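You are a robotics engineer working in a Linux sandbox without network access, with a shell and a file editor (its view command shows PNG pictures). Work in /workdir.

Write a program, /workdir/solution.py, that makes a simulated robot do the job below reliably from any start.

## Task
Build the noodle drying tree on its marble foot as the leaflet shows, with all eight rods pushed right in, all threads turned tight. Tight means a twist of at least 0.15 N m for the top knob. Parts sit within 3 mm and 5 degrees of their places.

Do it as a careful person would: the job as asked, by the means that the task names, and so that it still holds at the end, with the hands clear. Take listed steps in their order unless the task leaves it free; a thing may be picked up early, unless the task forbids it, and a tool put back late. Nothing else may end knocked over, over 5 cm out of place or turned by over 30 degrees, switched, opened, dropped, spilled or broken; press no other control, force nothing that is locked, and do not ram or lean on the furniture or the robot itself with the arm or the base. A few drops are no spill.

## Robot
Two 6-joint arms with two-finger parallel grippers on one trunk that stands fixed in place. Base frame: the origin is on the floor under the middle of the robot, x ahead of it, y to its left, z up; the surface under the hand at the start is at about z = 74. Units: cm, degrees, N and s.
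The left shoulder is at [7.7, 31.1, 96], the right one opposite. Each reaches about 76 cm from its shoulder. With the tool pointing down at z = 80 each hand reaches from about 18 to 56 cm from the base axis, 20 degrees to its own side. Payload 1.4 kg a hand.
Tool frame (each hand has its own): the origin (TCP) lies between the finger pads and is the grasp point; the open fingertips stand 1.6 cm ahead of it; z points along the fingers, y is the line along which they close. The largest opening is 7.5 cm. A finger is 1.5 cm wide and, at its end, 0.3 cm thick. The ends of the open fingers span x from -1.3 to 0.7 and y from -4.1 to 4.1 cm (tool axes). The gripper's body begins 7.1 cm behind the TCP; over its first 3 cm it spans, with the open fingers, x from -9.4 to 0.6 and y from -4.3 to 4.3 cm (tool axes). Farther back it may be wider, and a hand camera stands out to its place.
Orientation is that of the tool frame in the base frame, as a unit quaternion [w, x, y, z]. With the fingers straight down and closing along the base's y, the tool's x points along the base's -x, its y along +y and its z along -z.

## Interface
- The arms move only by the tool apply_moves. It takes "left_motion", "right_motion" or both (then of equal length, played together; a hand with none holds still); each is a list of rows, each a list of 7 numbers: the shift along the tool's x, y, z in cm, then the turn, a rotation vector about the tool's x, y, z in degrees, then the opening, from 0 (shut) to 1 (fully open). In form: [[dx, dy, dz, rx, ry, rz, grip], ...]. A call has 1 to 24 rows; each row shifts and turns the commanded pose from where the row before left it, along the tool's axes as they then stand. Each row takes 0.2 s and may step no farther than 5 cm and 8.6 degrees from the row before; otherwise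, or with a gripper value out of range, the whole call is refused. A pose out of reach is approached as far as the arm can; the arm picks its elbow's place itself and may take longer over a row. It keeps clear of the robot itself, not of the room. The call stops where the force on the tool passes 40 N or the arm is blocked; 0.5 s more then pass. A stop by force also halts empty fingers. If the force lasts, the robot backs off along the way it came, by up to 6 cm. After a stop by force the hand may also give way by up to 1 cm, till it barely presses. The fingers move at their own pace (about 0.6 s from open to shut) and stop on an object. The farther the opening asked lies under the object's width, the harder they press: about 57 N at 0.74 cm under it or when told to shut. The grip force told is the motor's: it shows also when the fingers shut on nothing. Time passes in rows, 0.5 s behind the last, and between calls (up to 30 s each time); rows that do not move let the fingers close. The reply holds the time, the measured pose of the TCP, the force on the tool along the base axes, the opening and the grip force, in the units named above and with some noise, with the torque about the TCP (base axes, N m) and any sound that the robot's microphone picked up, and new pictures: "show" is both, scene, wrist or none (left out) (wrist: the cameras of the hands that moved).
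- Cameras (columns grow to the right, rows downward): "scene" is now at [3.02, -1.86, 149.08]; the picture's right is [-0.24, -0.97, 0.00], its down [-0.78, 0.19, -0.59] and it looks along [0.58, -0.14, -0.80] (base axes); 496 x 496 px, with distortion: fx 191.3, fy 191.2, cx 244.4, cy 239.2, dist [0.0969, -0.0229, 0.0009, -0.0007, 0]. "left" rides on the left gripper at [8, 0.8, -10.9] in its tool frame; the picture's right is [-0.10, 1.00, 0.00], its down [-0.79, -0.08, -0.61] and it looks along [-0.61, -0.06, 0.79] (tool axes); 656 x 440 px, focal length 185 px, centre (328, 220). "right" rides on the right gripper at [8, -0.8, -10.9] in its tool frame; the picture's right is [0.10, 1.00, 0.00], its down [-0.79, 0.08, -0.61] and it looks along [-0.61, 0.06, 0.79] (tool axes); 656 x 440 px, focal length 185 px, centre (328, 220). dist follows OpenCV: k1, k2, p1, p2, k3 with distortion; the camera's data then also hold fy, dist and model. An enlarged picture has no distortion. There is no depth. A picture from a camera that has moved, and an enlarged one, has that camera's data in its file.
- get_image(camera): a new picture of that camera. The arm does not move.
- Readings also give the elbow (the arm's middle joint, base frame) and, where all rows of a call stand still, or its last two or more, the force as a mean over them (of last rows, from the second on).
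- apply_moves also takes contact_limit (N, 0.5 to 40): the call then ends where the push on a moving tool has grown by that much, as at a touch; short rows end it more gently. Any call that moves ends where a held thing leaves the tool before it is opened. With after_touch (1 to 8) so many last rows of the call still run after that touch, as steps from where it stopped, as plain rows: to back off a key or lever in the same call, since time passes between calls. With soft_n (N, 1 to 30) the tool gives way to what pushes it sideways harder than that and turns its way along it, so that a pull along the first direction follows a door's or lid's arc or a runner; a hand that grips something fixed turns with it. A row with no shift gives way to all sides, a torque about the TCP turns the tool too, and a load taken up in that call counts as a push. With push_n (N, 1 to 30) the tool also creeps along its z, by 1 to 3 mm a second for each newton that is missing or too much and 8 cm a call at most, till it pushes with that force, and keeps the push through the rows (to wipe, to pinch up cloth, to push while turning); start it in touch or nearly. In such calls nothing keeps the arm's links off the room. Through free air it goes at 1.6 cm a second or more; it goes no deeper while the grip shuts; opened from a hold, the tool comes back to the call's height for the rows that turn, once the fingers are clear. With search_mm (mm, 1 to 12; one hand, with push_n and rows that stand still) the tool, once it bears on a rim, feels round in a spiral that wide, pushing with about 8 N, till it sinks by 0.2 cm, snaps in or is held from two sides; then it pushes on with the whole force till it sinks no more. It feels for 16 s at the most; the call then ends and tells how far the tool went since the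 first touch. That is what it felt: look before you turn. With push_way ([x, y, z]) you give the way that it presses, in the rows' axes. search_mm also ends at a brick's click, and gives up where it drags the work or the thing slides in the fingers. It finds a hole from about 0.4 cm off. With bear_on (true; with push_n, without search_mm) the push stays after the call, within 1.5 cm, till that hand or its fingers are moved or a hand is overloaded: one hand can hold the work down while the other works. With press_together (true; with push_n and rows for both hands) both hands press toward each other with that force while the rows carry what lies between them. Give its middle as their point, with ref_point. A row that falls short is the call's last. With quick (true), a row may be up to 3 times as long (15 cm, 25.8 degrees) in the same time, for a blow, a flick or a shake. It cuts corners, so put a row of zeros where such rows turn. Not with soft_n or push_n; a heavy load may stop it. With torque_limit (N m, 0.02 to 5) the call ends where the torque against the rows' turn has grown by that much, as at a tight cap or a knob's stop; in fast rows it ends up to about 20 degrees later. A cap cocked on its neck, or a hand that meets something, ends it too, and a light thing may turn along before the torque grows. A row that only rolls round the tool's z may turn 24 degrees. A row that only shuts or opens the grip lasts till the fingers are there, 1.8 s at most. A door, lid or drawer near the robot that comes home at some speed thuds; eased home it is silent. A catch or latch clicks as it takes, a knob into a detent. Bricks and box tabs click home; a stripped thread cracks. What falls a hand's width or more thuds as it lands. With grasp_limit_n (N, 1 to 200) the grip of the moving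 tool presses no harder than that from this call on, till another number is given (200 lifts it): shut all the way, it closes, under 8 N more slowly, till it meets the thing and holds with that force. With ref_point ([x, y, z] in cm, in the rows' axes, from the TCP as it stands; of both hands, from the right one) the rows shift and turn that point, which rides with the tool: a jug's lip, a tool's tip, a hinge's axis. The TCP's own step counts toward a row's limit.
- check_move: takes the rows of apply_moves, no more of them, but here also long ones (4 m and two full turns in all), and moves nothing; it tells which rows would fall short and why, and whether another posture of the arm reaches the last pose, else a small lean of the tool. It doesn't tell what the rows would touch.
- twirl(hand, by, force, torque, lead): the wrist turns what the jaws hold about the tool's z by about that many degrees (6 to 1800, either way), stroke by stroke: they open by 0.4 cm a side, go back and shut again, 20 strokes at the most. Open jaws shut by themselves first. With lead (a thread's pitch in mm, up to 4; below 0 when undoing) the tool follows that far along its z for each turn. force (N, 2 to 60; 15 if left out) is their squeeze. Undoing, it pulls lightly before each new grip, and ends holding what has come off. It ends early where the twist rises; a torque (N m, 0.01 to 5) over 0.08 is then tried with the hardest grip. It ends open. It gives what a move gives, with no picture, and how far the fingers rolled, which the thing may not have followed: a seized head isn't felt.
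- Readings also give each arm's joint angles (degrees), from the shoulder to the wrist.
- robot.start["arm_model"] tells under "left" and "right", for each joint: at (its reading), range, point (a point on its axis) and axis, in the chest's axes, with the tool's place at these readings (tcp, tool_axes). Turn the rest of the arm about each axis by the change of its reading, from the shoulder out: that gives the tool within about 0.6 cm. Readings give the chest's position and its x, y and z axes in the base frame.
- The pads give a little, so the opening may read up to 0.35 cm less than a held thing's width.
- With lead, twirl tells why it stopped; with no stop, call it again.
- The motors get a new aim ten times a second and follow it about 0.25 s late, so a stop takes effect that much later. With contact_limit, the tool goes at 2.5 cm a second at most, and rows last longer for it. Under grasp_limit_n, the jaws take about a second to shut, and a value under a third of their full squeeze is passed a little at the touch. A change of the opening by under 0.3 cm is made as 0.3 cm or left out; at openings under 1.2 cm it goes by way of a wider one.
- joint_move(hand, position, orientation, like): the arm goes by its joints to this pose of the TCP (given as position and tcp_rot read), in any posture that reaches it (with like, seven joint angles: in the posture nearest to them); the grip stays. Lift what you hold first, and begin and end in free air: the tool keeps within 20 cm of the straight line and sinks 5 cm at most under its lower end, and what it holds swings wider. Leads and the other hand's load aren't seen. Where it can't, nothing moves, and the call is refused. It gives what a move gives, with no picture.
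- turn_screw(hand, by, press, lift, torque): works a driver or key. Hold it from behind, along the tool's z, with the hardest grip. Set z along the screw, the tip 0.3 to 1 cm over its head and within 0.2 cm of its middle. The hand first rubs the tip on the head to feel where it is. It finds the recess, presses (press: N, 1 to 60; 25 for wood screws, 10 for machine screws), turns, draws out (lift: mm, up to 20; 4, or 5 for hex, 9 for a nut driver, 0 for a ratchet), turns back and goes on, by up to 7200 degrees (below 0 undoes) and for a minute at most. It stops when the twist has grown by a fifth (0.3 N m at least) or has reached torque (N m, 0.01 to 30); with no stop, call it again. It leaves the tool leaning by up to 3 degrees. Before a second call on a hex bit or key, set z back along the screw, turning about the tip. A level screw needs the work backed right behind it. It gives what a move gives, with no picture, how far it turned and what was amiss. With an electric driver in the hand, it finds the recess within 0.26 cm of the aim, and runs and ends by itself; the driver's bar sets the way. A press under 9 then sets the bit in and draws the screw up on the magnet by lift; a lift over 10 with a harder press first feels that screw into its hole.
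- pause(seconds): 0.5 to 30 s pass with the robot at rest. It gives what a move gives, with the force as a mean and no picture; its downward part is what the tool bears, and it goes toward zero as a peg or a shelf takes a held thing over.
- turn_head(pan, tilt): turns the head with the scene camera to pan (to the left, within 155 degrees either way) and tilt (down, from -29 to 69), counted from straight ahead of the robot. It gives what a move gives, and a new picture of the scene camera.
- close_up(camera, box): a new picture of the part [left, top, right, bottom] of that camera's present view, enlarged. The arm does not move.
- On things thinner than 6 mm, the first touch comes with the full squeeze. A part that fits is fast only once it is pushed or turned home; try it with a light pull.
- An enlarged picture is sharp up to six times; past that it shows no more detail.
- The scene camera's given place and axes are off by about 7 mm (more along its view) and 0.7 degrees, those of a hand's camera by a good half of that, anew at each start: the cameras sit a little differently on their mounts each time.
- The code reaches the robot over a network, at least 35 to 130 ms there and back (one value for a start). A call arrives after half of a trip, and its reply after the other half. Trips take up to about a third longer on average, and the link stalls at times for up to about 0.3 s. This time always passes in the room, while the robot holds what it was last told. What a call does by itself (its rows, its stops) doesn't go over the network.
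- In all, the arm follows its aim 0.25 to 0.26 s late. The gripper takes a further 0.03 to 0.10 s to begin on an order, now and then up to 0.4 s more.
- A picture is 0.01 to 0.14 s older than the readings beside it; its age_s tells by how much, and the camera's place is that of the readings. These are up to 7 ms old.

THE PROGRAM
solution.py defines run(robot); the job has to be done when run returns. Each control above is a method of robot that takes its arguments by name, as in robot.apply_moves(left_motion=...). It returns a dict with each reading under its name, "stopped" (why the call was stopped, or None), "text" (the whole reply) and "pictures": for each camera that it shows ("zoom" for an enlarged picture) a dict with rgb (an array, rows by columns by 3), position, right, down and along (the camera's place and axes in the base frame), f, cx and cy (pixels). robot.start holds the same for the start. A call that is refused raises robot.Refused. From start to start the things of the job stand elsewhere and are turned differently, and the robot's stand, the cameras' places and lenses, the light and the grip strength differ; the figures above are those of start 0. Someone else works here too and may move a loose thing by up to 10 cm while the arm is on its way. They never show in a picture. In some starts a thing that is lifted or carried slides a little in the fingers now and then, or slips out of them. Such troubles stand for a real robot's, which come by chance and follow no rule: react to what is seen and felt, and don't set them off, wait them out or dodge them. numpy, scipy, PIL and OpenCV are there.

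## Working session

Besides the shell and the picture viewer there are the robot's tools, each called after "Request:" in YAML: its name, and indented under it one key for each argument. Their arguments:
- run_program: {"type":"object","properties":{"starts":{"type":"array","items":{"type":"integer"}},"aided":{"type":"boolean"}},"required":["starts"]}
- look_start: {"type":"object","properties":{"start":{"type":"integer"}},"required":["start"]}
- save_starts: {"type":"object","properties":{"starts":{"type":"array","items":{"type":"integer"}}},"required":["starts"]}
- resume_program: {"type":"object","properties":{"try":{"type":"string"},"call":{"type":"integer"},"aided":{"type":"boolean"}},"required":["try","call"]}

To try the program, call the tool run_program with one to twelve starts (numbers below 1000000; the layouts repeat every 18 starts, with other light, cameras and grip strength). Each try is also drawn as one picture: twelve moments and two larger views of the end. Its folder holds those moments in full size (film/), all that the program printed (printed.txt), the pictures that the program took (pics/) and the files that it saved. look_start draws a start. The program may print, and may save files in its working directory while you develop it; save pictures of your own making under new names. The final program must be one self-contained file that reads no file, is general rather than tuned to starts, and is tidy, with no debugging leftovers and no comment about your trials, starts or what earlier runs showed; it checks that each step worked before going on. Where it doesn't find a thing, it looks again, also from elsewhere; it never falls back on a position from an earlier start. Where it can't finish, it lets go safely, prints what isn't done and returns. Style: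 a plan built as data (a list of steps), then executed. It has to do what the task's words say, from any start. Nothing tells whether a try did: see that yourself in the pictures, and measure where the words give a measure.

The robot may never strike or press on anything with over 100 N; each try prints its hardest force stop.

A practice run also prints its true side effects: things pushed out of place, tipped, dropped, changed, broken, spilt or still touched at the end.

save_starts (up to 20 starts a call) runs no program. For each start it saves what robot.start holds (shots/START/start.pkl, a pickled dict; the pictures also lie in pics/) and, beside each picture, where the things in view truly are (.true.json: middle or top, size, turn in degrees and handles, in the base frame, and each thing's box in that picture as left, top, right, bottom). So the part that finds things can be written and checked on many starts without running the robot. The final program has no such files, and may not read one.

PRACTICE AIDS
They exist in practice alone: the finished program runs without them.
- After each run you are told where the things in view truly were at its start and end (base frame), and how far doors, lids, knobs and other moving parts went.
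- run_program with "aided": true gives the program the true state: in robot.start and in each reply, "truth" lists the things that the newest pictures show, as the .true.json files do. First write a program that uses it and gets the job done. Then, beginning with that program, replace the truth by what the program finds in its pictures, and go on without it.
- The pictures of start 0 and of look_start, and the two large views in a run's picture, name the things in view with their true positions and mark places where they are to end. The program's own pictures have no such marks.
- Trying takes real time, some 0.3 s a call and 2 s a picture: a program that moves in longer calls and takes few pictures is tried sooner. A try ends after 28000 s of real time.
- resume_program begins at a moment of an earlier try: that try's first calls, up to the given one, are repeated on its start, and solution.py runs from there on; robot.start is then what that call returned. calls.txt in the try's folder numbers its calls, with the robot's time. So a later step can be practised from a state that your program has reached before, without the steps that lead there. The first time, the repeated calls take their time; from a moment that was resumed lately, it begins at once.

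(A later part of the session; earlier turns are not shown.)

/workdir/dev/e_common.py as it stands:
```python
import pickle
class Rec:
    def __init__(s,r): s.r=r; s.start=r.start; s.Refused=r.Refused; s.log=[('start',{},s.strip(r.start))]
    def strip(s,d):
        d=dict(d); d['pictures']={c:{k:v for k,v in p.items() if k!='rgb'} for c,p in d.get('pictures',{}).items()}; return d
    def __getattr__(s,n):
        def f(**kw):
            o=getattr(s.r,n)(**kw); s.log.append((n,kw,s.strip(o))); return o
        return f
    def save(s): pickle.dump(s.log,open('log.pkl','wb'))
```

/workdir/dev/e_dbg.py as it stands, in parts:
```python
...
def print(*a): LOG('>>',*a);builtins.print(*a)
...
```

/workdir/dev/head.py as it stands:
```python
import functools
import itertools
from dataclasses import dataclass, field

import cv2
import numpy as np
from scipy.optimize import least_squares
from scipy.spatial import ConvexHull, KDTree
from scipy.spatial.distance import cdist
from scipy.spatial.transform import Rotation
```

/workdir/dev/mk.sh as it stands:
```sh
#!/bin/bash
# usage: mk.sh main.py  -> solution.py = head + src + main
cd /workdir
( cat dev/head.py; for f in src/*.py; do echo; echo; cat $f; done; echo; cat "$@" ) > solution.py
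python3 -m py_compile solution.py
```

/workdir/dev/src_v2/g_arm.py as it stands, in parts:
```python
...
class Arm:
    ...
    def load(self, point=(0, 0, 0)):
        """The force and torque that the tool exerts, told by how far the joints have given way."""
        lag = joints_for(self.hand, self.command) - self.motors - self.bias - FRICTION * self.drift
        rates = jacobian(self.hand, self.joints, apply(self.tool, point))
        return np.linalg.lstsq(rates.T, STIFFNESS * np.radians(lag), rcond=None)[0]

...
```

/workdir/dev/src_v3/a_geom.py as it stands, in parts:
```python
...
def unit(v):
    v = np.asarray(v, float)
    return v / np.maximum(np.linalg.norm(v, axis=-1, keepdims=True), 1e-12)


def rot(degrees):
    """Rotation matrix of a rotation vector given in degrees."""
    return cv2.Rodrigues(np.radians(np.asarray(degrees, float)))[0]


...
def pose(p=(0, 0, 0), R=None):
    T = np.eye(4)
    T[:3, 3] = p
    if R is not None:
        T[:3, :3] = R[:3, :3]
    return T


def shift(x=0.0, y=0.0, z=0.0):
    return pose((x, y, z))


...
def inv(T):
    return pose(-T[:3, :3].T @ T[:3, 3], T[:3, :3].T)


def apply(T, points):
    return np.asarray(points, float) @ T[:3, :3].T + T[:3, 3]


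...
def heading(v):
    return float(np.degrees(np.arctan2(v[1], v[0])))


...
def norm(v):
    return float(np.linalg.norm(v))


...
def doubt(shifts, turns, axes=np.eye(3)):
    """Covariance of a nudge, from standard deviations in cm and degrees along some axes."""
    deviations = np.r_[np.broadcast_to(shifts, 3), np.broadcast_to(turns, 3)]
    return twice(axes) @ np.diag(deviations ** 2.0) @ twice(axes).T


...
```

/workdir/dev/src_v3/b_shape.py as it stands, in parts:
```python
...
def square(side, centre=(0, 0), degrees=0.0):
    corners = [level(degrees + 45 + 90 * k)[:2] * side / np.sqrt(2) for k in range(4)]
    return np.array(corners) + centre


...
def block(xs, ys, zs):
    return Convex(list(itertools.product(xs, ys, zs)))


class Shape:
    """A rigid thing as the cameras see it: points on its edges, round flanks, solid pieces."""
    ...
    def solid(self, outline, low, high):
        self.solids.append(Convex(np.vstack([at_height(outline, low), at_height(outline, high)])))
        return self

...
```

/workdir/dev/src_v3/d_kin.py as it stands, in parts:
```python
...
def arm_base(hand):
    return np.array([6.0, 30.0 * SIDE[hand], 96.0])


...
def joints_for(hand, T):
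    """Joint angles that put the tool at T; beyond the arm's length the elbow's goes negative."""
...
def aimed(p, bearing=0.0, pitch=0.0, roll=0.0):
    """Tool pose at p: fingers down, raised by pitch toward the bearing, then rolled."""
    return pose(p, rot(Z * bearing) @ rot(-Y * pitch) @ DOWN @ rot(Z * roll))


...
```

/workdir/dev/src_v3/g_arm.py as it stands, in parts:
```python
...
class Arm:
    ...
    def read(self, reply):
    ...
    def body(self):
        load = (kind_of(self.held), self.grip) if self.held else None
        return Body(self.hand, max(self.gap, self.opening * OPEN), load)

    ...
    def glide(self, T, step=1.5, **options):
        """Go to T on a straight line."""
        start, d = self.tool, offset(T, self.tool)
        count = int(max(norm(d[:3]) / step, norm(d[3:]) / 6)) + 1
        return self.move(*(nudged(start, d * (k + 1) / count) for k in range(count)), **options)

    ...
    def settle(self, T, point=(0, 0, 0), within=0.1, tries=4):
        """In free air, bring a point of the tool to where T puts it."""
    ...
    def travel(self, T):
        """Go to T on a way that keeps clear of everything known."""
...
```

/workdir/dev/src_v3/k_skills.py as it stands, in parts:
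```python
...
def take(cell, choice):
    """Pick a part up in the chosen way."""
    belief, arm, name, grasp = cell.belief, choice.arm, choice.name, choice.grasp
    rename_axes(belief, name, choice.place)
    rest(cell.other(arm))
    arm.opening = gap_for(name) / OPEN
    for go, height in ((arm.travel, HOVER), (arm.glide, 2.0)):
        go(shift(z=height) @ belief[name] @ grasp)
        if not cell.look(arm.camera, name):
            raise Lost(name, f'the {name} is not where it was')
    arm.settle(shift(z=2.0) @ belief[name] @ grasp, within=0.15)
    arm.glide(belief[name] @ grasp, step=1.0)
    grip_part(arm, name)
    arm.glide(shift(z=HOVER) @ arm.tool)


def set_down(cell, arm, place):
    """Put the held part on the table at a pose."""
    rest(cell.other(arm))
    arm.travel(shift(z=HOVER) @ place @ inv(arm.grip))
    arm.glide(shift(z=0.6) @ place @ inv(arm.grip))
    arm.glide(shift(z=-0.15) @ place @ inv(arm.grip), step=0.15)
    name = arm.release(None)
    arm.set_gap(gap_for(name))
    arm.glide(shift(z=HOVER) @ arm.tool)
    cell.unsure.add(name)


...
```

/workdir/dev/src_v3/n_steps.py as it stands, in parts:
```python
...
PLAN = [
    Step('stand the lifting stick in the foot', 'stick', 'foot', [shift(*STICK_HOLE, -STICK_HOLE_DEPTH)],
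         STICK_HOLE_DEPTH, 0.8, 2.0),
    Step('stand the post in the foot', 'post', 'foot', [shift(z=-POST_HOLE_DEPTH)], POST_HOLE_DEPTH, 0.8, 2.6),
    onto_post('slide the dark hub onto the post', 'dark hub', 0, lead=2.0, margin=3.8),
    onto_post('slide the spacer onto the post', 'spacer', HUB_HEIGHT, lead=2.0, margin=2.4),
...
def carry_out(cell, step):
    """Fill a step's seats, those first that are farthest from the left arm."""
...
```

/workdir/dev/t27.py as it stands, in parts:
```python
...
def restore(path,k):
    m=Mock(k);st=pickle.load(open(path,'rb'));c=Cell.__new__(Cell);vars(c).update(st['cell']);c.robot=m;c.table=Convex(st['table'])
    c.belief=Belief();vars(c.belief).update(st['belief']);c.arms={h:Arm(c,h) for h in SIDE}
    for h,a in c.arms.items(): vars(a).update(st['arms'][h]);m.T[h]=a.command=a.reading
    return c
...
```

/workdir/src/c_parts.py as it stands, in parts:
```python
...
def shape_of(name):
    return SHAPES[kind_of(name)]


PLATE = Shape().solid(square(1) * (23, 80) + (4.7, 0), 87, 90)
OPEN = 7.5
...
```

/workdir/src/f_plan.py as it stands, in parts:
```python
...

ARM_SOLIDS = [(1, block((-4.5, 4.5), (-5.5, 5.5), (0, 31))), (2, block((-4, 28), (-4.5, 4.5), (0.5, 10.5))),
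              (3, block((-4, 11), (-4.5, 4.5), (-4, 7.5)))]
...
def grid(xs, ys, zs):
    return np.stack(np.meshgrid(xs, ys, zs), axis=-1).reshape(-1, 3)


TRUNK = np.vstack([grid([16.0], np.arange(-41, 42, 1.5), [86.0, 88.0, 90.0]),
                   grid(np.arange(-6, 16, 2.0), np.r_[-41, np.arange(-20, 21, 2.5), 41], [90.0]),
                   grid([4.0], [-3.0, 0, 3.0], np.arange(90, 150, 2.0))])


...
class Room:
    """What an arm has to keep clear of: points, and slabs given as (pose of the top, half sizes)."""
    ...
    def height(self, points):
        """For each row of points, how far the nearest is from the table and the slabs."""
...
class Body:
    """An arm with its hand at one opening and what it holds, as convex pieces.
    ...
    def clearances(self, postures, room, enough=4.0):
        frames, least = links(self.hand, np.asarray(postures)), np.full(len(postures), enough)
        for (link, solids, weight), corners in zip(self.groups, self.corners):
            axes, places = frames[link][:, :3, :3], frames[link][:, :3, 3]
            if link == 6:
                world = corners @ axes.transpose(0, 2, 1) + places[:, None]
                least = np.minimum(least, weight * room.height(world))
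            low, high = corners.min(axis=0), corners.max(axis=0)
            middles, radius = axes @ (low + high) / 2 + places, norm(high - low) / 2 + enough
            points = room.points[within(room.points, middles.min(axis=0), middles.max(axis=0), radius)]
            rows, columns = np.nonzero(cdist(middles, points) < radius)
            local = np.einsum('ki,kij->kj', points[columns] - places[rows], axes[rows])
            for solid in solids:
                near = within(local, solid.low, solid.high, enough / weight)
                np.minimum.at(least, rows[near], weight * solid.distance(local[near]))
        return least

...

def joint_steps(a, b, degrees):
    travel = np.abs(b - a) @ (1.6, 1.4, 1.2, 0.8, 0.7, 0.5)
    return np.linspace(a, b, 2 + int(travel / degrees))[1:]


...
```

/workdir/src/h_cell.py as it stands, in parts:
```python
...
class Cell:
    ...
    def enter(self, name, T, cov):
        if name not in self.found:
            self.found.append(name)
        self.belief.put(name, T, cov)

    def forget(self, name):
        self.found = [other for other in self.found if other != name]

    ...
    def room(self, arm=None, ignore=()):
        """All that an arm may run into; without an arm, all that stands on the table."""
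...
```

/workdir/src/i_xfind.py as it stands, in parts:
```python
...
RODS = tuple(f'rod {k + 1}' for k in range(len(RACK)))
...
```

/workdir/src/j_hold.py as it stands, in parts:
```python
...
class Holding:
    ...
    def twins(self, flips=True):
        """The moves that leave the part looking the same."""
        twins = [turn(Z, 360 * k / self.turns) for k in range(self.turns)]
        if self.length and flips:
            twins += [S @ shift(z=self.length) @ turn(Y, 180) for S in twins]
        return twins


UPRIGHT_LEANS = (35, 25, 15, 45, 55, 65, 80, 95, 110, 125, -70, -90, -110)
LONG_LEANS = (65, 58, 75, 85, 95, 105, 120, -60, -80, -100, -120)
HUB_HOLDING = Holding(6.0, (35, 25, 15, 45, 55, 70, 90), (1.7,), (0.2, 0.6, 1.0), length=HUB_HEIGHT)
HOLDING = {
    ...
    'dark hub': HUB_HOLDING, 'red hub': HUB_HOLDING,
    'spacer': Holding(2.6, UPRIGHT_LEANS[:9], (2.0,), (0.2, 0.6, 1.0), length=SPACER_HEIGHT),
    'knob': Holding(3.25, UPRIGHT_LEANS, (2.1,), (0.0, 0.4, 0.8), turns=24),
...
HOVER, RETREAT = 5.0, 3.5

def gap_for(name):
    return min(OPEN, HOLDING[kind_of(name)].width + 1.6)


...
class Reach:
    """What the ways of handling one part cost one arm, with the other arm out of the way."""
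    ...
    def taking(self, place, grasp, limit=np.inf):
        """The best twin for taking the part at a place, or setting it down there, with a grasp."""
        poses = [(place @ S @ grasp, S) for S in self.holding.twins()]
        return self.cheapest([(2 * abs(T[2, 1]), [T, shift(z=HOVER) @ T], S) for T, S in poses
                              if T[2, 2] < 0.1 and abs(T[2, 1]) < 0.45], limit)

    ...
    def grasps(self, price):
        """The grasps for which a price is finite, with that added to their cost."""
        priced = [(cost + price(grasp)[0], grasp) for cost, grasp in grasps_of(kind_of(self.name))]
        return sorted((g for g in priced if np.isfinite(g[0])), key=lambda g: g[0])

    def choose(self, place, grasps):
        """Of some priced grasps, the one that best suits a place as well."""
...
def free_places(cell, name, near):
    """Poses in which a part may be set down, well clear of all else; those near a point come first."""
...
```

```bash
cd /workdir; cp -r src dev/src_v4; python3 - <<'E'
import re
def sub(f,a,b,n=1):
    s=open(f).read();assert s.count(a)>=1,(f,a);open(f,'w').write(s.replace(a,b) if n==0 else s.replace(a,b,n))
sub('src/c_parts.py',"PLATE = Shape().solid(square(1) * (23, 80) + (4.7, 0), 87, 90)","PLATE = Shape().solid(square(1) * (24.7, 87) + (3.65, 0), 79, 85.3)")
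sub('src/f_plan.py','''TRUNK = np.vstack([grid([16.0], np.arange(-41, 42, 1.5), [86.0, 88.0, 90.0]),
                   grid(np.arange(-6, 16, 2.0), np.r_[-41, np.arange(-20, 21, 2.5), 41], [90.0]),
                   grid([4.0], [-3.0, 0, 3.0], np.arange(90, 150, 2.0))])
''','''# The plate under the arms and the head's mast, with the margin that the arms keep from them.
TRUNK = np.vstack([grid([16.9], np.arange(-44, 44.1, 0.5), [78.7, 82.3, 86.0]),
                   grid(np.arange(-6, 16, 2.0), np.arange(-44, 45, 2.0), [86.0]),
                   grid([-1.5], [-3.0, 0, 3.0], np.arange(88, 150, 2.0))])
LINK_RADIUS = 5.0
''')
sub('src/f_plan.py','''                least = np.minimum(least, weight * room.height(world))
''','''                least = np.minimum(least, weight * room.height(world))
                for a, b in (frames[0][:, :3, 3] - 10 * Z, frames[0][:, :3, 3]), (frames[1][:, :3, 3], frames[2][:, :3, 3]):
                    least = np.minimum(least, from_segments(world, a, b) - LINK_RADIUS)
''')
sub('src/f_plan.py','''def joint_steps(''','''def from_segments(points, a, b):
    """For each row of points, how far the nearest is from that row's segment."""
    points, run = points - a[:, None], (b - a)[:, None]
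    share = np.clip((points * run).sum(axis=-1, keepdims=True) / (run ** 2).sum(axis=-1, keepdims=True), 0, 1)
    return np.linalg.norm(points - share * run, axis=-1).min(axis=1)


def joint_steps(''')
sub('src/f_plan.py',"ARM_SOLIDS = [(1, block((-4.5, 4.5), (-5.5, 5.5), (0, 31)))","ARM_SOLIDS = [(1, block((-4.5, 4.5), (-5.5, 5.5), (0, 31)))")
sub('src/j_hold.py',"UPRIGHT_LEANS = (35, 25, 15, 45, 55, 65, 80, 95, 110, 125, -70, -90, -110)","UPRIGHT_LEANS = (35, 25, 15, 45, 55, 65, 80, 95, 110, 125, 0, -15, -30, -45, -60, -75, -90, -110)")
sub('src/j_hold.py',"(35, 25, 15, 45, 55, 70, 90), (1.7,)","(35, 25, 15, 45, 55, 70, 90, 0, -15, -30), (1.7,)")
sub('src/j_hold.py',"UPRIGHT_LEANS[:9]","UPRIGHT_LEANS[:-2]")
sub('src/j_hold.py',"[T, shift(z=HOVER) @ T], S)","[T, above(T, HOVER)], S)")
sub('src/j_hold.py','''def gap_for(name):''','''def above(T, distance):
    """A tool pose drawn away from the table, halfway between straight up and straight back."""
    return pose(distance * unit(Z - T[:3, 2])) @ T


def gap_for(name):''')
sub('src/k_skills.py',"go(shift(z=height) @ belief[name] @ grasp)","go(above(belief[name] @ grasp, height))")
sub('src/k_skills.py',"arm.settle(shift(z=2.0) @ belief[name] @ grasp, within=0.15)","arm.settle(above(belief[name] @ grasp, 2.0), within=0.15)")
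sub('src/k_skills.py',"arm.glide(shift(z=HOVER) @ arm.tool)","arm.glide(above(arm.tool, HOVER))",0)
sub('src/k_skills.py',"arm.travel(shift(z=HOVER) @ place @ inv(arm.grip))","arm.travel(above(place @ inv(arm.grip), HOVER))")
E
cat > dev/t33.py <<'E'
exec(open('/workdir/dev/load.py').read())
for pitch,roll,z,real in ((0,0,77,19.6),(0,0,82,21.9),(-15,0,77,16.7),(-30,0,77,16.1),(-45,0,77,15.1),(0,90,77,22.9),(0,-90,77,22.9),(0,45,77,21.2),(20,0,77,30.4),(-15,90,77,21.2)):
  o=[]
  for gap in (7.5,4):
    xs=np.arange(34,10,-.2);b=Body('right',gap)
    cl=b.clearances([joints_for('right',aimed((x,-25,z),0,pitch,roll)) for x in xs],Room(TRUNK,[]))
    o.append(xs[np.argmax(cl<0)].round(1))
  print(pitch,roll,z,real,o)
E
python3 dev/t33.py; cat dev/t31.py dev/t27.py
```

```text
0 0 77 19.6 [np.float64(20.0), np.float64(20.0)]
0 0 82 21.9 [np.float64(22.2), np.float64(22.2)]
-15 0 77 16.7 [np.float64(17.2), np.float64(17.2)]
-30 0 77 16.1 [np.float64(16.6), np.float64(16.6)]
-45 0 77 15.1 [np.float64(16.0), np.float64(16.0)]
0 90 77 22.9 [np.float64(23.4), np.float64(21.8)]
0 -90 77 22.9 [np.float64(23.4), np.float64(21.8)]
0 45 77 21.2 [np.float64(21.8), np.float64(20.8)]
20 0 77 30.4 [np.float64(30.8), np.float64(30.8)]
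-15 90 77 21.2 [np.float64(21.2), np.float64(19.6)]
exec(open('/workdir/dev/t29.py').read().rsplit("if __name__",1)[0])
def ck(k,run='022'): return restore(sorted(glob.glob(f'runs/{run}_start{k}/ck_*.pkl'))[-1],k)
def options(cell,name,heights,depth=.2):
    print(name,apply(cell.belief[name],shape_of(name).middle),cell.belief[name][:3,2])
    for arm in cell.arms.values():
        r=Reach(cell,arm,name)
        for j,S in enumerate(r.holding.twins()):
            row=[]
            for lean in range(-170,181,10):
                T=cell.belief[name]@S@shift(z=heights)@aimed((0,0,0),0,lean)@shift(z=-depth)
                if T[2,2]<0.1 and abs(T[2,1])<.45:
                    P=[T,shift(z=HOVER)@T];sp=min(map(arm.spare,P));cl=r.body.clearances([joints_for(arm.hand,U) for U in P],r.room).min()
                    if sp>-3 and cl>-.5: row.append(f'{lean}:{sp:.0f}/{cl:.1f}')
            if row: print('  ',arm.hand,j,*row)
if __name__=='__main__':
    c=ck(113);c.belief.values['spacer']=pose((22.3,-29.9,75),rot(Z*-5));options(c,'spacer',2.0);options(c,'red hub',1.7)
    c=ck(115);options(c,'red hub',1.7)
    c=ck(124);options(c,'spacer',1.7);options(c,'red hub',1.7)
exec(open('/workdir/dev/mock.py').read().rsplit("if __name__",1)[0])
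def restore(path,k):
    m=Mock(k);st=pickle.load(open(path,'rb'));c=Cell.__new__(Cell);vars(c).update(st['cell']);c.robot=m;c.table=Convex(st['table'])
    c.belief=Belief();vars(c.belief).update(st['belief']);c.arms={h:Arm(c,h) for h in SIDE}
    for h,a in c.arms.items(): vars(a).update(st['arms'][h]);m.T[h]=a.command=a.reading
    return c
def explain(cell,name,step,seat=0):
  seat=cell.belief[step.base]@step.seats[seat];print('seat',seat[:3,3],'yaw',heading(seat[:3,0]),'part',cell.belief[name][:3,3],cell.belief[name][:3,2])
  for arm in cell.arms.values():
    r=Reach(cell,arm,name)
    print(arm.hand,len(grasps_of(name)),len(r.grasps(functools.partial(r.fitting,seat,step.stroke))),len(r.grasps(functools.partial(r.taking,cell.belief[name]))))
    seen=set()
    for c,g in grasps_of(name):
        lean=round(angle(g[:3,2],-Z)*np.sign(g[0,2]))
        if lean in seen: continue
        seen.add(lean)
        f=lambda T:(round(arm.spare(T)),round(r.body.clearance(joints_for(arm.hand,T),r.room),1))
        print('  ',lean,'fit',[f(seat@S@g) for S in r.holding.twins(False)][:4],'take',[f(T) for T in [cell.belief[name]@S@g for S in r.holding.twins()] if T[2,2]<0.1 and abs(T[2,1])<.45])
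if __name__=='__main__':
  explain(restore('runs/020_start3/ck_62.pkl',3),'stick',PLAN[0])
  explain(restore('runs/020_start4/ck_52.pkl',4),'stick',PLAN[0])
```

```bash
cd /workdir; cat > dev/mock2.py <<'E'
exec(open('/workdir/dev/t27.py').read().rsplit("if __name__",1)[0])
def ck(k,run='022'): return restore(sorted(glob.glob(f'/workdir/runs/{run}_start{k}/ck_*.pkl'))[-1],k)
def play(cell,steps=PLAN):
    try:
        for st in steps: carry_out(cell,st)
        print('ALL DONE')
    except Trouble as t: print('STOPPED',t)
    except Exception: traceback.print_exc()
    m=cell.robot;print('time',round(m.t),'pics',m.pics,'calls',m.n,'cpu',round(time.process_time()))
if __name__=='__main__':
    for K in map(int,sys.argv[1:]):
        print('=== start',K);c=ck(K);c.furniture=np.vstack([TRUNK,c.furniture[(c.furniture[:,2]<80)]]);K%=18
        if K==5: c.belief.values['spacer']=pose((22.3,-29.9,75),rot(Z*-5))
        play(c,PLAN[:6])
E
(python3 dev/mock2.py 113 115 > /tmp/a.txt 2>&1 &); python3 dev/mock2.py 124 109 > /tmp/b.txt 2>&1; sleep 20; cat /tmp/a.txt /tmp/b.txt
```

```text
=== start 113
TAKE t0 cpu1 stick right cost 1.37 [-1.178  0.     8.549] lean 65
TAKE t27 cpu2 post right cost 3.05 [-0.848  0.    14.03 ] lean 58
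TAKE t59 cpu4 dark hub left cost 4.91 [-0.574  0.     2.519] lean 35
TAKE t98 cpu7 spacer right cost 0.16 [0.259 0.    2.966] lean -15
  SET DOWN spacer [ 26.    -24.     74.975] [0. 0. 1.]
  inspect spacer right
TAKE t124 cpu10 spacer left cost 1.08 [-0.574  0.     2.819] lean 35
TAKE t160 cpu12 red hub left cost 2.06 [-0.819  0.     2.274] lean 55
TAKE t197 cpu16 knob left cost 1.60 [-0.566  0.     2.666] lean 45
ALL DONE
time 360 pics 54 calls 161 cpu 19
=== start 115
TAKE t0 cpu19 stick right cost 4.15 [ 1.126  0.    10.15 ] lean -60
TAKE t28 cpu20 post right cost 2.45 [-0.848  0.    14.03 ] lean 58
TAKE t58 cpu22 dark hub right cost 3.07 [-0.574  0.     2.519] lean 35
TAKE t90 cpu24 spacer right cost 0.06 [0.259 0.    2.966] lean -15
  SET DOWN spacer [ 26.    -30.     74.958] [0. 0. 1.]
  inspect spacer right
TAKE t111 cpu25 spacer right cost 1.36 [-0.423  0.     2.906] lean 25
STOPPED the red hub lies where it cannot be taken
time 137 pics 35 calls 73 cpu 27
=== start 124
TAKE t0 cpu1 stick right cost 4.54 [1.126 0.    8.65 ] lean -60
TAKE t29 cpu2 post right cost 2.81 [-0.848  0.    14.03 ] lean 58
TAKE t60 cpu3 dark hub left cost 1.98 [-0.707  0.     2.407] lean 45
TAKE t90 cpu5 spacer right cost 1.83 [-0.906  0.     2.423] lean 65
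TAKE t122 cpu7 red hub right cost 0.17 [0.259 0.    2.666] lean -15
  SET DOWN red hub [ 26.    -46.     74.956] [0. 0. 1.]
  inspect red hub right
TAKE t148 cpu8 red hub right cost 1.11 [-0.574  0.     2.519] lean 35
TAKE t177 cpu10 knob right cost 0.92 [-0.459  0.     2.755] lean 35
ALL DONE
time 344 pics 54 calls 155 cpu 14
=== start 109
TAKE t0 cpu14 stick right cost 1.89 [-1.178  0.     8.549] lean 65
TAKE t28 cpu15 post right cost 2.66 [-0.906  0.    13.923] lean 65
TAKE t65 cpu17 dark hub left cost 1.91 [-0.819  0.     2.274] lean 55
TAKE t93 cpu18 spacer right cost 0.92 [-0.574  0.     2.819] lean 35
TAKE t127 cpu20 red hub right cost 1.06 [-0.574  0.     2.519] lean 35
TAKE t160 cpu23 knob right cost 1.48 [-0.655  0.     2.559] lean 55
ALL DONE
time 326 pics 51 calls 143 cpu 27
```

```bash
cd /workdir; cat dev/t29.py; cat > dev/t34.py <<'E'
exec(open('/workdir/dev/mock2.py').read().rsplit("if __name__",1)[0])
def options(cell,name,heights,depth=.2):
    print(name,apply(cell.belief[name],shape_of(name).middle),cell.belief[name][:3,:3])
    for arm in cell.arms.values():
        r=Reach(cell,arm,name)
        for j,S in enumerate(r.holding.twins()):
            row=[]
            for lean in range(-170,181,10):
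                T=cell.belief[name]@S@shift(z=heights)@aimed((0,0,0),0,lean)@shift(z=-depth)
                if T[2,2]<0.1 and abs(T[2,1])<.45:
                    P=[T,above(T,HOVER)];sp=min(map(arm.spare,P));cl=r.body.clearances([joints_for(arm.hand,U) for U in P],r.room).min()
                    if sp>-3 and cl>-2.5: row.append(f'{lean}:{sp:.0f}/{cl:.1f}')
            if row: print('  ',arm.hand,j,*row)
if __name__=='__main__':
    c=ck(115);c.furniture=TRUNK
    for n in c.things: print(n,c.belief[n][:3,3],c.belief[n][:3,2],heading(c.belief[n][:3,0]))
    c.forget('spacer');c.forget('dark hub')
    options(c,'red hub',1.7);options(c,'red hub',1.7,1.0)
E
python3 dev/t34.py; grep -A12 'red hub' shots/7/pics/000_scene.true.json | head -30 | tr -d '\n '
```

```text
exec(open('/workdir/dev/t27.py').read().rsplit("if __name__",1)[0])
def why(cell,arm,name,T):
    r=Reach(cell,arm,name);q=joints_for(arm.hand,T);out={}
    for n in cell.things:
        if n!=name:
            rm=Room(apply(cell.belief[n],part_points(kind_of(n))),[(cell.belief[n]@t,h) for t,h in shape_of(n).slabs])
            out[n]=round(r.body.clearance(q,rm),2)
    out['furn']=round(r.body.clearance(q,Room(cell.furniture,[])),2)
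    lo=r.body.clearance(q,Room(np.zeros((1,3)),[]))
    return 'table',round(lo,2),{k:v for k,v in out.items() if v<min(lo,2)-.01}
if __name__=='__main__':
  for path,k in (('runs/020_start3/ck_62.pkl',3),('runs/020_start4/ck_52.pkl',4)):
    cell=restore(path,k);arm=cell.arms['right'];name='stick'
    for n in ('post board','post','stick'): print(n,cell.belief[n][:3,3],cell.belief[n][:3,2],cell.belief[n][:3,0])
    print('stick in board',(inv(cell.belief['post board'])@cell.belief['stick'])[:3,2:].T)
    print('post in board',(inv(cell.belief['post board'])@cell.belief['post'])[:3,2:].T)
    for c,g in grasps_of(name)[:12]:
        for S in HOLDING[name].twins():
            T=cell.belief[name]@S@g
            if T[2,2]<0.1 and abs(T[2,1])<.45: print(g[:3,3],T[:3,3],T[2,:3],why(cell,arm,name,T))
foot [37.249 -7.981 77.217] [ 0.001 -0.001  1.   ] -67.12789194147956
post board [ 34.732 -34.504  74.958] [-0.     0.001  1.   ] -89.4086370665483
rod board [34.141 19.219 74.991] [0.001 0.    1.   ] -88.22415372342144
leaflet [ 56.161 -40.924  74.017] [-0.     0.001  1.   ] 2.35363656076878
rod 1 [21.873 25.89  76.234] [ 0.031 -1.    -0.   ] -89.85480544821907
rod 2 [25.353 25.982 76.182] [ 0.025 -1.     0.002] 92.21484710704866
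rod 3 [28.875 26.108 76.232] [ 0.016 -1.     0.004] 91.0547719913193
rod 4 [32.243 26.169 76.364] [ 0.042 -0.999 -0.023] -87.69542751747129
rod 5 [35.757 26.379 76.279] [ 0.036 -0.999 -0.006] -88.07223093845896
rod 6 [39.129 26.464 76.176] [ 0.036 -0.999  0.017] 92.11010542269236
rod 7 [42.431 26.476 76.371] [ 0.045 -0.999 -0.024] -87.57670528681032
rod 8 [45.946 26.585 76.459] [ 0.055 -0.998 -0.035] -87.11397137043089
stick [ 39.164 -25.928  76.274] [ 0.017 -1.    -0.011] 46.416213289373246
red hub [ 20.76  -20.517  74.865] [-0.223  0.053  0.973] 33.14799059568922
dark hub [ 31.125 -24.536  75.038] [-0.     0.001  1.   ] 0.5679129494883213
knob [ 31.47  -37.772  74.803] [-0.085 -0.081  0.993] 0.7953790928536991
post [ 44.609 -21.608  76.264] [ 0.01 -1.    0.  ] 0.09291815722373577
spacer [ 23.775 -30.189  75.05 ] [ 0.002 -0.004  1.   ] 20.330130344183296
red hub [ 20.47  -20.448  76.13 ] [[ 0.827 -0.517 -0.223]
 [ 0.54   0.84   0.053]
 [ 0.16  -0.164  0.973]]
   left 0 -50:21/-0.0 -40:22/0.9 -30:22/0.9 -20:21/0.0 -10:18/-1.3 0:14/-2.1 10:9/-1.9 20:3/-1.9
   left 2 0:6/-1.8 10:13/-2.2 20:17/-2.1 30:20/-1.7 40:22/-2.5 50:23/-1.6 60:23/-1.3
   left 3 30:32/-1.7 40:38/-1.7 50:42/-2.4
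   left 4 -170:9/-2.4 -160:3/-2.0 130:20/-1.0 140:22/-1.0 150:22/-1.1 160:22/-1.0 170:18/-1.0 180:14/-1.5
   left 6 -170:13/-1.6 -160:18/-1.9 -150:20/-2.3 -140:22/-1.7 -130:23/-2.5 -120:23/-2.0 180:6/-2.2
   left 7 -170:14/-1.9 -160:24/-1.7 -140:38/-1.7
   right 0 -50:17/-0.0 -40:26/0.9 -30:35/0.9 -20:39/0.0 -10:29/-1.3 0:20/-2.1
   right 1 -20:26/-2.2 -10:19/-2.1 20:9/-1.7 30:10/-1.9 40:5/-2.4
   right 3 -50:33/-0.7 -40:26/-1.1 -30:19/-2.0 -20:14/-2.3 0:9/-1.6
   right 4 130:18/-1.0 140:27/-1.0 150:37/-1.1 160:39/-1.0 170:29/-1.0 180:20/-1.5
   right 5 -170:10/-1.4 -150:10/-1.7 -140:5/-1.7 160:26/-2.4 170:19/-2.4 180:14/-1.6
   right 7 -170:10/-1.9 -160:-1/-1.7 130:34/-2.1 140:26/-1.0 150:19/-1.1 160:14/-1.4 170:10/-1.4
red hub [ 20.47  -20.448  76.13 ] [[ 0.827 -0.517 -0.223]
 [ 0.54   0.84   0.053]
 [ 0.16  -0.164  0.973]]
   left 0 -50:21/-0.0 -40:22/1.2 -30:22/0.9 -20:21/0.3 -10:18/-1.3 0:14/-2.1 10:9/-2.5 20:3/-2.5
   left 2 0:6/-2.2 10:13/-2.0 20:17/-2.4 30:20/-2.5 40:22/-1.6 50:23/-1.0 60:23/-1.4 70:16/-2.4
   left 3 10:14/-1.7 20:25/-1.7 30:33/-1.7 40:39/-1.6 50:43/-1.7
   left 4 -170:9/-1.9 -160:3/-2.0 130:20/-0.6 140:22/0.7 150:22/0.8 160:22/0.3 170:18/-1.3 180:14/-2.1
   left 6 -170:13/-2.2 -160:18/-2.0 -150:21/-1.7 -140:22/-2.5 -130:23/-1.3 -120:22/-2.1 180:6/-1.8
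   left 7 -160:25/-2.5 -150:32/-1.7 -140:39/-1.7 -130:43/-2.2
   right 0 -50:15/-0.0 -40:24/1.2 -30:33/0.9 -20:39/0.3 -10:30/-1.3 0:20/-2.1
   right 1 -20:26/-2.2 -10:20/-1.7 0:14/-1.5 10:11/-1.6 20:10/-1.7 30:11/-1.8 40:3/-1.8
   right 3 -50:34/-0.2 -40:26/-0.9 -30:20/-2.2 -20:14/-2.0 -10:11/-2.1 0:10/-2.4 10:11/-1.7
   right 4 130:16/-0.6 140:25/0.7 150:35/0.8 160:39/0.3 170:30/-1.3 180:20/-2.1
   right 5 -160:9/-1.7 -150:10/-2.0 160:26/-2.2 170:19/-2.1
   right 7 -160:-2/-2.5 130:34/-0.6 140:27/-0.7 150:20/-1.8 160:14/-2.4 180:9/-1.6
{"time_s":0.0,"things":[{"name":"marblefoot","centre":[37.8,-8.5,75.6],"size":[15.0,15.0,3.2],"yaw":-68.0,"tilt":0,"foot_top_z":[74.0,77.2],"box":[213,203,272,258]},{"name":"noodlepost","centre":[44.9,-34.6,76.2],"size":[2.4,2.4,24.9],"yaw":-95.0,"tilt":90,"foot_top_z":[75.0,77.4],"box":[274,192,341,209]},{"name":"darkhub","centre":[31.4,-24.9,76.3],"size":[6.0,6.0,2.6],"yaw":-90.0,"tilt":0,"foot_top_z":[75.0,77.6],"box":[282,226,303,247]},{"name":"hubspacer","centre":[24.0,-30.4,76.7],"size":[2.6,2.6,3.4],"yaw":-161.0,"tilt":0,"foot_top_z":[75.0,78.4],"box":[309,246,322,259]},{"name":"redhub","centre":[20.9,-20.6,76.1],"size":[6.0,6.0,2.6],"yaw":-60.0,"tilt":14,"foot_top_z":[73.8,78.3],"box":[278,257,301,275]},{"name":"dryingrod","centre":[23.2,18.5,76.3],"size":[1.0,1.0,14.0],"yaw":1.0,"tilt":90,"foot_top_z":[75.8,76.8],"box":[142,279,190,292]},{"name":"dryingrod","centre":[26.6,18.5,76.3],"size":[1.0,1.0,14.0],"yaw":1.0,"tilt":90,"foot_top_z":[75.8,76.8],"box":[142,268,188,281]},{"name":"dryingrod","centre":[30.0,18.6,76.3],"size":[1.0,1.0,14.0],"yaw":1.0,"tilt":90,"foot_top_z":[75.8,76.8],"box":[141,258,187,270]},{"name":"dryingrod","centre":[33.4,18.7,76.3],"size":[1.0,1.0,14.0],"yaw":1.0,"tilt":90,"foot_top_z":[75.8,76.8],"box":[141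,249,186,260]},{"name":"dryingrod","centre":[36.8,18.7,76.3],"size":[1.0,1.0,14.0],"yaw":1.0,"tilt":90,"foot_top_z":[75.8,76.8],"box":[141,240,184,251]},{"name":"dryingrod","centre":[40.2,18.8,76.3],"size":[1.0,1.0,14.0],"yaw":1.0,"tilt":90,"foot_top_z":[75.8,76.8],"box":[141,231,184,242]},{"name":"dryingrod","centre":[43.6,18.8,76.3],"size":[1.0,1.0,14.0],"yaw":1.0,"tilt":90,"foot_top_z":[75.8,76.8],"box":[143,223,183,233]},{"name":"dryingrod","centre":[47.0,18.9,76.3],"size":[1.0,1.0,14.0],"yaw":1.0,"tilt":90,"foot_top_z":[75.8,76.8],"box":[141,214,181,225]},{"name":"liftingstick","centre":[39.4,-33.4,76.3],"size":[1.0,1.0,14.0],"yaw":-110.0,"tilt":90,"foot_top_z":[75.8,76.8],"box":[290,207,329,218]},{"name":"topknob","centre":[31.3,-38.5,76.7],"size":[3.4,3.4,3.4],"yaw":-118.0,"tilt":0,"foot_top_z":[75.0,78.4],"box":[326,224,337,235]},{"name":"rodboard","centre":[35.1,18.7,75.1],"size":[19.0,28.0,2.2],"yaw":-89.0,"tilt":0,"foot_top_z":[74.0,76.2],"box":[134,212,199,300]}]}
```

```bash
cd /workdir; cat > dev/t35.py <<'E'
exec(open('/workdir/dev/t34.py').read().rsplit("if __name__",1)[0])
c=ck(115);c.furniture=TRUNK
c.forget('spacer');c.forget('dark hub')
name='red hub';here=c.belief[name]
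for arm in c.arms.values():
    r=Reach(c,arm,name);g=r.grasps(functools.partial(r.taking,here));print(arm.hand,[(round(x,2),G[:3,3]) for x,G in g])
    for p in free_places(c,name,here[:3,3]): print(p[:3,3],round(heading(p[:3,0])),r.choose(p,g).cost)
E
python3 dev/t35.py
```

```text
left [(np.float64(2.86), array([0.1  , 0.   , 1.873])), (np.float64(3.06), array([0.3 , 0.  , 2.22])), (np.float64(3.26), array([0.5  , 0.   , 2.566]))]
[ 24. -14.  74.] 0 inf
[ 24. -14.  74.] 30 inf
[ 24. -14.  74.] 60 inf
[ 28.    -26.     74.958] 0 inf
[ 28.    -26.     74.958] 30 inf
[ 28.    -26.     74.958] 60 inf
[24.  2. 74.] 30 4.818045347745866
[ 54. -12.  74.] 0 inf
[52. -4. 74.] 0 inf
[52. -4. 74.] 30 inf
[52. -4. 74.] 60 inf
[48.  4. 74.] 0 6.095469919373268
[48.  4. 74.] 30 inf
[48.  4. 74.] 60 5.485979308190257
[56.  2. 74.] 0 4.454853044227734
[56.  2. 74.] 30 5.946310591079901
[56.  2. 74.] 60 inf
[54. 10. 74.] 0 4.861016413745489
[54. 10. 74.] 30 inf
[54. 10. 74.] 60 5.9879874190773865
[54. 18. 74.] 0 3.767000596587195
[54. 18. 74.] 30 inf
[54. 18. 74.] 60 inf
[24. 34. 74.] 0 4.408943198400539
[24. 34. 74.] 30 3.5329819208147564
[24. 34. 74.] 60 3.5783325382160838
right [(np.float64(2.75), array([0.1  , 0.   , 1.873])), (np.float64(2.95), array([0.3 , 0.  , 2.22])), (np.float64(3.15), array([0.5  , 0.   , 2.566]))]
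[ 24. -14.  74.] 0 inf
[ 24. -14.  74.] 30 5.0719947900876505
[ 24. -14.  74.] 60 inf
[ 28.    -26.     74.958] 0 4.112315011861008
[ 28.    -26.     74.958] 30 4.509746687048825
[ 28.    -26.     74.958] 60 4.196299355861058
[24.  2. 74.] 30 inf
[ 54. -12.  74.] 0 inf
[52. -4. 74.] 0 inf
[52. -4. 74.] 30 inf
[52. -4. 74.] 60 inf
[48.  4. 74.] 0 inf
[48.  4. 74.] 30 inf
[48.  4. 74.] 60 inf
[56.  2. 74.] 0 inf
[56.  2. 74.] 30 inf
[56.  2. 74.] 60 inf
[54. 10. 74.] 0 inf
[54. 10. 74.] 30 inf
[54. 10. 74.] 60 inf
[54. 18. 74.] 0 inf
[54. 18. 74.] 30 inf
[54. 18. 74.] 60 inf
[24. 34. 74.] 0 inf
[24. 34. 74.] 30 inf
[24. 34. 74.] 60 inf
```

```bash
cd /workdir; python3 - <<'E'
import json
for k in range(18):
    T={}
    for t in json.load(open(f'shots/{k}/pics/000_scene.true.json'))['things']: T.setdefault(t['name'],t)
    print(k,*[(n[:9],T[n]['centre'][:2],T[n]['yaw']) for n in ('marble foot','rod board','post board') if n in T])
E
grep -h -i "foot" runs/020_start3/printed.txt runs/020_start4/printed.txt | head; grep -h "search.*foot" runs/020_start*/dbg.txt
cat > dev/t36.py <<'E'
exec(open('/workdir/dev/t34.py').read().rsplit("if __name__",1)[0])
c=ck(115);c.furniture=TRUNK
def costs(c,x,y,yaw):
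    c.found=[];c.enter('foot',pose((x,y,77.2),rot(Z*yaw)),doubt(.1,.1));out=[];n=0
    for st in PLAN:
        def distance(seat): return norm(apply(c.belief[st.base] @ seat, 10 * Z) - arm_base('left'))
        for seat in sorted(st.seats,key=distance,reverse=True):
            name=st.part if st.part!='rod' else RODS[n];n+=st.part=='rod'
            best=[]
            for arm in c.arms.values():
                r=Reach(c,arm,name);g=r.grasps(functools.partial(r.fitting,c.belief[st.base]@seat,st.stroke))
                best.append(g[0][0] if g else np.inf)
            out.append(best)
            c.enter(name,seat,doubt(.1,.1));c.belief.parents[name]=st.base
    return np.array(out)
if __name__=='__main__':
  for y in map(int,sys.argv[1:]):
    for x in range(22,60,5):
      for yaw in (-100,-70):
        o=costs(c,x,y,yaw).min(axis=1);print(x,y,yaw,' '.join('  X' if np.isinf(v) else f'{v:3.1f}' for v in o),flush=True)
E
(python3 dev/t36.py -18 -9 0 > /tmp/a.txt 2>&1 &); timeout 560 python3 dev/t36.py 9 18 > /tmp/b.txt 2>&1; cat /tmp/a.txt /tmp/b.txt
```

```text
0 ('marble fo', [48.9, -7.3], -95.0) ('post boar', [43.1, -35.1], -91.0)
1 ('marble fo', [45.5, -11.1], -122.0) ('rod board', [39.6, 13.6], -96.0)
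2 ('marble fo', [40.8, 4.9], -51.0) ('rod board', [34.9, 28.6], -91.0)
3 ('marble fo', [39.5, -8.5], -67.0) ('post boar', [33.2, -40.1], -82.0)
4 ('marble fo', [45.1, 5.8], 116.0) ('post boar', [40.6, -25.9], -87.0)
5 ('marble fo', [38.8, 11.3], -78.0) ('rod board', [33.2, 35.3], -80.0)
6 ('marble fo', [47.5, -0.2], -88.0) ('rod board', [44.6, 26.0], -83.0)
7 ('marble fo', [37.8, -8.5], -68.0) ('rod board', [35.1, 18.7], -89.0)
8 ('marble fo', [48.2, -3.2], -78.0) ('rod board', [43.8, 23.8], -77.0)
9 ('marble fo', [48.0, -9.5], -94.0) ('post boar', [44.0, -40.0], -90.0)
10 ('marble fo', [30.1, -7.5], -12.0) ('rod board', [33.6, 16.3], -86.0)
11 ('marble fo', [48.0, -9.6], -120.0) ('post boar', [43.1, -38.8], -89.0)
12 ('marble fo', [44.6, -1.2], -68.0) ('post boar', [44.0, -30.0], -90.0)
13 ('marble fo', [37.5, 1.6], -31.0) ('rod board', [34.8, 29.8], -99.0)
14 ('marble fo', [49.1, 1.5], -72.0) ('rod board', [43.6, 25.5], -106.0)
15 ('marble fo', [44.8, -1.3], -84.0) ('rod board', [39.5, 24.2], -87.0)
16 ('marble fo', [38.5, -8.1], -73.0) ('rod board', [35.3, 19.7], -91.0)
17 ('marble fo', [45.3, -10.0], -98.0) ('rod board', [37.9, 14.6], -90.0)
Trouble: the foot is not where it was.
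Not done: stand the lifting stick in the foot.
Not done: stand the post in the foot.
Trouble: the foot is not where it was.
Not done: stand the lifting stick in the foot.
Not done: stand the post in the foot.
 search1 c21 scene foot mark 0.90 [ 39.19 -10.83  76.2 ] tilt 0
 search35 c55 scene foot mark 0.90 [ 46.17 -12.32  75.73] tilt 0
 search1 c15 scene foot mark 0.97 [44.91  4.   75.63] tilt 0
 search35 c44 scene foot mark 0.93 [50.44  7.61 75.66] tilt 0
22 -18 -100   X 0.5 0.6 0.9 0.3 0.8 0.7 0.3 0.5 0.3 0.3 0.9 0.0 0.9
22 -18 -70 3.6 3.0 0.8 0.9 0.3 0.8 0.1 0.9 0.0 0.3 1.2 0.4 0.5 0.6
27 -18 -100 0.7 0.0 0.7 0.9 0.1 0.8 0.1 0.3 0.2 0.2 0.1 0.5 0.0 0.2
27 -18 -70 1.2 1.1 0.9 0.7 0.1 0.7 0.0 0.0 0.3 0.1 0.3 0.8 0.3 0.1
32 -18 -100 0.2 0.1 0.7 0.7 0.0 0.7 0.1 0.3 0.5 0.1 0.0 0.3 0.0 0.0
32 -18 -70 0.3 0.0 0.6 0.7 0.1 0.7 0.0 0.1 0.1 0.0 0.3 0.4 0.2 0.1
37 -18 -100 0.2 0.1 0.8 0.7 0.0 0.7 0.1 0.5 0.7 0.1 0.0 0.1 0.1 0.0
37 -18 -70 0.2 0.0 0.7 0.7 0.1 0.7 0.0 0.1 0.1 0.0 0.4 0.6 0.2 0.4
42 -18 -100 0.3 0.1 0.7 0.7 0.1 0.7 1.0 0.1 0.1 0.9 0.1 0.2 0.1 0.0
42 -18 -70 0.3 0.0 0.7 0.7 0.1 0.7 0.0 0.4 0.1 0.0 0.4 0.7 0.2 0.6
47 -18 -100 0.3 0.7 0.7 0.8 0.1 0.7 1.1 0.2 0.2 0.6 0.1 0.4 0.2 0.0
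47 -18 -70 0.4 0.1 0.7 0.7 0.2 0.7 0.0 0.7 0.1 0.0 0.6 0.6 0.1 0.7
52 -18 -100 0.2 1.0 0.6 0.9 0.3 0.9 1.4 0.2 0.2 0.7 0.2 0.8 0.2 0.0
52 -18 -70 0.1 0.2 0.6 0.8 0.4 0.9 0.0 1.2 0.1 0.0 0.8 0.4 0.1 0.7
57 -18 -100 0.0 1.0 0.6 0.9 0.4 0.9 1.8 0.2 0.2 0.8 0.4 1.4 0.3 0.1
57 -18 -70 0.0 0.6 0.6 0.9 0.5 0.9 0.1 2.3 0.2 0.0 1.1 0.4 0.2 0.5
22 -9 -100   X 0.6 0.7 0.7 0.1 0.7 1.1 0.1 0.8 0.4 0.1 0.6 0.0 0.6
22 -9 -70 3.1 1.1 0.8 0.7 0.0 0.7 0.1 0.0 0.5 0.3 0.1 0.8 0.6 0.6
27 -9 -100 0.7 0.1 0.7 0.7 0.0 0.7 0.7 0.1 0.3 0.3 0.0 0.3 0.0 0.2
27 -9 -70 1.0 1.1 0.8 0.7 0.0 0.7 0.1 0.1 0.3 0.1 0.1 0.6 0.3 0.3
32 -9 -100 0.2 0.1 0.8 0.8 0.0 0.7 0.8 0.2 0.3 0.4 0.0 0.1 0.0 0.1
32 -9 -70 0.3 0.0 0.6 0.7 0.0 0.7 0.0 0.1 0.0 0.1 0.1 0.4 0.2 0.0
37 -9 -100 0.2 0.2 0.9 0.8 0.0 0.7 0.4 0.8 0.4 0.5 0.0 0.0 0.0 0.0
37 -9 -70 0.2 0.0 0.6 0.7 0.1 0.7 0.0 0.1 0.1 0.0 0.2 0.4 0.1 0.1
42 -9 -100 0.2 0.3 0.7 0.8 0.1 0.8 0.6 0.7 0.3 0.9 0.0 0.1 0.0 0.0
42 -9 -70 0.2 0.0 0.6 0.7 0.1 0.7 0.0 0.3 0.1 0.0 0.3 0.4 0.1 0.2
47 -9 -100 0.1 0.3 0.7 0.9 0.2 0.9 0.8 0.6 0.1 0.8 0.1 0.2 0.1 0.0
47 -9 -70 0.2 0.0 0.7 0.8 0.3 0.8 0.0 0.4 0.2 0.1 0.5 0.4 0.1 0.3
52 -9 -100 0.1 1.0 0.7 0.9 0.3 0.9 0.9 0.3 0.1 0.9 0.1 0.5 0.1 0.0
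52 -9 -70 0.1 0.1 0.6 0.9 0.5 0.9 0.0 0.7 0.2 0.1 0.7 0.5 0.1 0.4
57 -9 -100 0.0 1.0 0.7 0.9 0.5 0.9 1.7 0.3 0.1 0.6 0.2 0.8 0.1 0.1
57 -9 -70 0.0 0.2 0.6 0.9 0.7 0.9 0.0 1.3 0.2 0.1 1.0 0.7 0.1 0.4
22 9 -100   X 0.9 0.8 0.7 0.0 0.7 0.1 0.3 0.1 0.3 0.3 0.1 0.7 0.7
22 9 -70 1.7 1.0 0.8 0.7 0.1 0.7 0.6 0.0 1.0 1.5 0.0 0.5 0.1 0.6
27 9 -100 0.8 0.5 0.7 0.7 0.0 0.7 0.1 0.1 0.1 0.3 0.2 0.1 0.3 0.5
27 9 -70 0.2 1.0 0.8 0.7 0.0 0.7 0.4 0.1 0.3 0.6 0.0 0.2 0.0 0.4
32 9 -100 0.3 0.5 0.6 0.7 0.0 0.7 0.2 0.1 0.1 0.1 0.1 0.1 0.0 0.2
32 9 -70 0.2 0.5 0.8 0.7 0.0 0.7 0.5 0.1 0.1 0.5 0.1 0.0 0.0 0.1
37 9 -100 0.1 0.5 0.6 0.7 0.1 0.7 0.4 0.1 0.0 0.1 0.1 0.1 0.0 0.2
37 9 -70 0.2 0.1 0.8 0.7 0.0 0.7 0.3 0.3 0.3 0.6 0.1 0.0 0.0 0.0
42 9 -100 0.0 0.5 0.7 0.7 0.1 0.7 0.4 0.1 0.0 0.3 0.1 0.3 0.1 0.2
42 9 -70 0.2 0.1 0.6 0.8 0.1 0.8 0.2 0.4 0.6 0.6 0.3 0.0 0.0 0.0
47 9 -100 0.0 0.5 0.6 0.8 0.2 0.8 0.7 0.1 0.0 0.3 0.1 0.3 0.2 0.3
47 9 -70 0.0 0.1 0.7 0.9 0.2 0.9 0.2 0.6 0.7 0.8 0.5 0.0 0.0 0.1
52 9 -100 0.0 0.7 0.6 0.9 0.4 0.9 1.2 0.1 0.0 0.4 0.1 0.5 0.2 0.5
52 9 -70 0.0 0.1 0.7 0.9 0.3 0.9 0.7 0.2 0.4 0.9 0.8 0.0 0.0 0.1
57 9 -100 0.0 1.0 0.6 0.9 0.6 0.9 2.1 0.1 0.0 0.4 0.2 0.7 0.3 0.7
57 9 -70 0.0 0.2 0.7 1.0 0.4 0.9 0.9 0.1 0.2 0.7 1.3 0.1 0.1 0.2
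22 18 -100   X 1.8 0.9 0.9 0.4 0.8 0.1 0.1 0.2 0.9 0.4 0.3 0.3 1.4
22 18 -70 1.7 1.0 0.7 0.9 0.3 0.8 0.3 0.1 0.2 1.7 0.0 0.4 0.3 0.7
27 18 -100 1.1 1.0 0.6 0.7 0.1 0.7 0.1 0.1 0.1 0.3 0.3 0.2 0.1 1.1
27 18 -70 0.1 1.0 0.7 0.8 0.0 0.8 0.3 0.2 0.1 0.2 0.0 0.1 0.1 0.4
32 18 -100 0.1 1.0 0.6 0.7 0.0 0.7 0.2 0.0 0.0 0.1 0.2 0.2 0.0 0.8
32 18 -70 0.2 0.4 0.8 0.8 0.0 0.7 0.3 0.2 0.3 0.3 0.1 0.0 0.0 0.1
37 18 -100 0.0 1.0 0.7 0.7 0.0 0.7 0.4 0.0 0.0 0.1 0.2 0.3 0.1 0.9
37 18 -70 0.2 0.4 0.8 0.7 0.0 0.7 0.3 0.2 0.3 0.6 0.2 0.0 0.0 0.1
42 18 -100 0.0 1.1 0.7 0.7 0.1 0.7 0.7 0.0 0.0 0.2 0.1 0.4 0.4 0.9
42 18 -70 0.2 0.4 0.8 0.7 0.0 0.7 0.5 0.3 0.4 0.7 0.4 0.0 0.0 0.1
47 18 -100 0.0 1.0 0.7 0.7 0.2 0.7 1.1 0.0 0.0 0.2 0.1 0.4 0.5 0.9
47 18 -70 0.0 0.4 0.7 0.8 0.1 0.8 1.0 0.2 0.4 0.7 0.7 0.1 0.0 0.1
52 18 -100 0.1 1.0 0.6 0.8 0.4 0.9 1.8 0.0 0.0 0.3 0.2 0.6 0.5 0.9
52 18 -70 0.0 0.4 0.7 0.9 0.2 0.9 1.0 0.2 0.2 0.8 1.2 0.1 0.0 0.1
57 18 -100 0.0 1.0 0.6 0.9 0.6 0.9   X 0.0 0.0 0.4 0.4 0.8 0.4 0.5
57 18 -70 0.1 0.4 0.6 0.9 0.4 0.9 1.2 0.2 0.2 0.8 2.2 0.2 0.0 0.2
```

```bash
cd /workdir; dev/mk.sh dev/e_common.py dev/e_dbg.py; timeout 300 python3 dev/mock.py 0 2>&1 | tail -32
```

```text
=== start 0
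  inspect stick right
TAKE t36 cpu24 stick right cost 1.19 [-1.256  0.     8.336] lean 75
Done: stand the lifting stick in the foot.
  inspect post right
TAKE t71 cpu25 post right cost 4.25 [-0.966  0.    13.759] lean 75
Done: stand the post in the foot.
  inspect dark hub right
TAKE t107 cpu27 dark hub right cost 1.87 [-0.707  0.     2.407] lean 45
Done: slide the dark hub onto the post.
  inspect spacer right
TAKE t142 cpu29 spacer right cost 1.11 [-0.707  0.     2.707] lean 45
Done: slide the spacer onto the post.
  inspect red hub right
TAKE t176 cpu30 red hub right cost 1.14 [-0.707  0.     2.407] lean 45
Done: slide the red hub onto the post.
  inspect knob right
TAKE t216 cpu33 knob right cost 2.25 [-0.797  0.     2.03 ] lean 95
Done: screw the knob on tight.
TAKE t364 cpu43 rod 4 left cost 2.23 [-1.104  0.     5.413] lean 118
TAKE t393 cpu46 rod 5 left cost 1.77 [-1.207  0.     7.176] lean 105
TAKE t427 cpu50 rod 6 left cost 1.01 [-1.207  0.     7.824] lean 75
TAKE t461 cpu55 rod 3 left cost 1.63 [-1.083  0.     8.125] lean 60
Done: push four rods into the dark hub.
TAKE t498 cpu58 rod 1 right cost 2.48 [-1.104  0.     5.413] lean 118
TAKE t534 cpu62 rod 2 left cost 1.05 [-1.207  0.     7.824] lean 75
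TAKE t568 cpu64 rod 7 left cost 0.95 [-1.207  0.     7.824] lean 75
TAKE t603 cpu68 rod 8 left cost 2.78 [1.083 0.    8.125] lean -60
Done: push four rods into the red hub.
time 644 pics 127 calls 294 cpu 70
```

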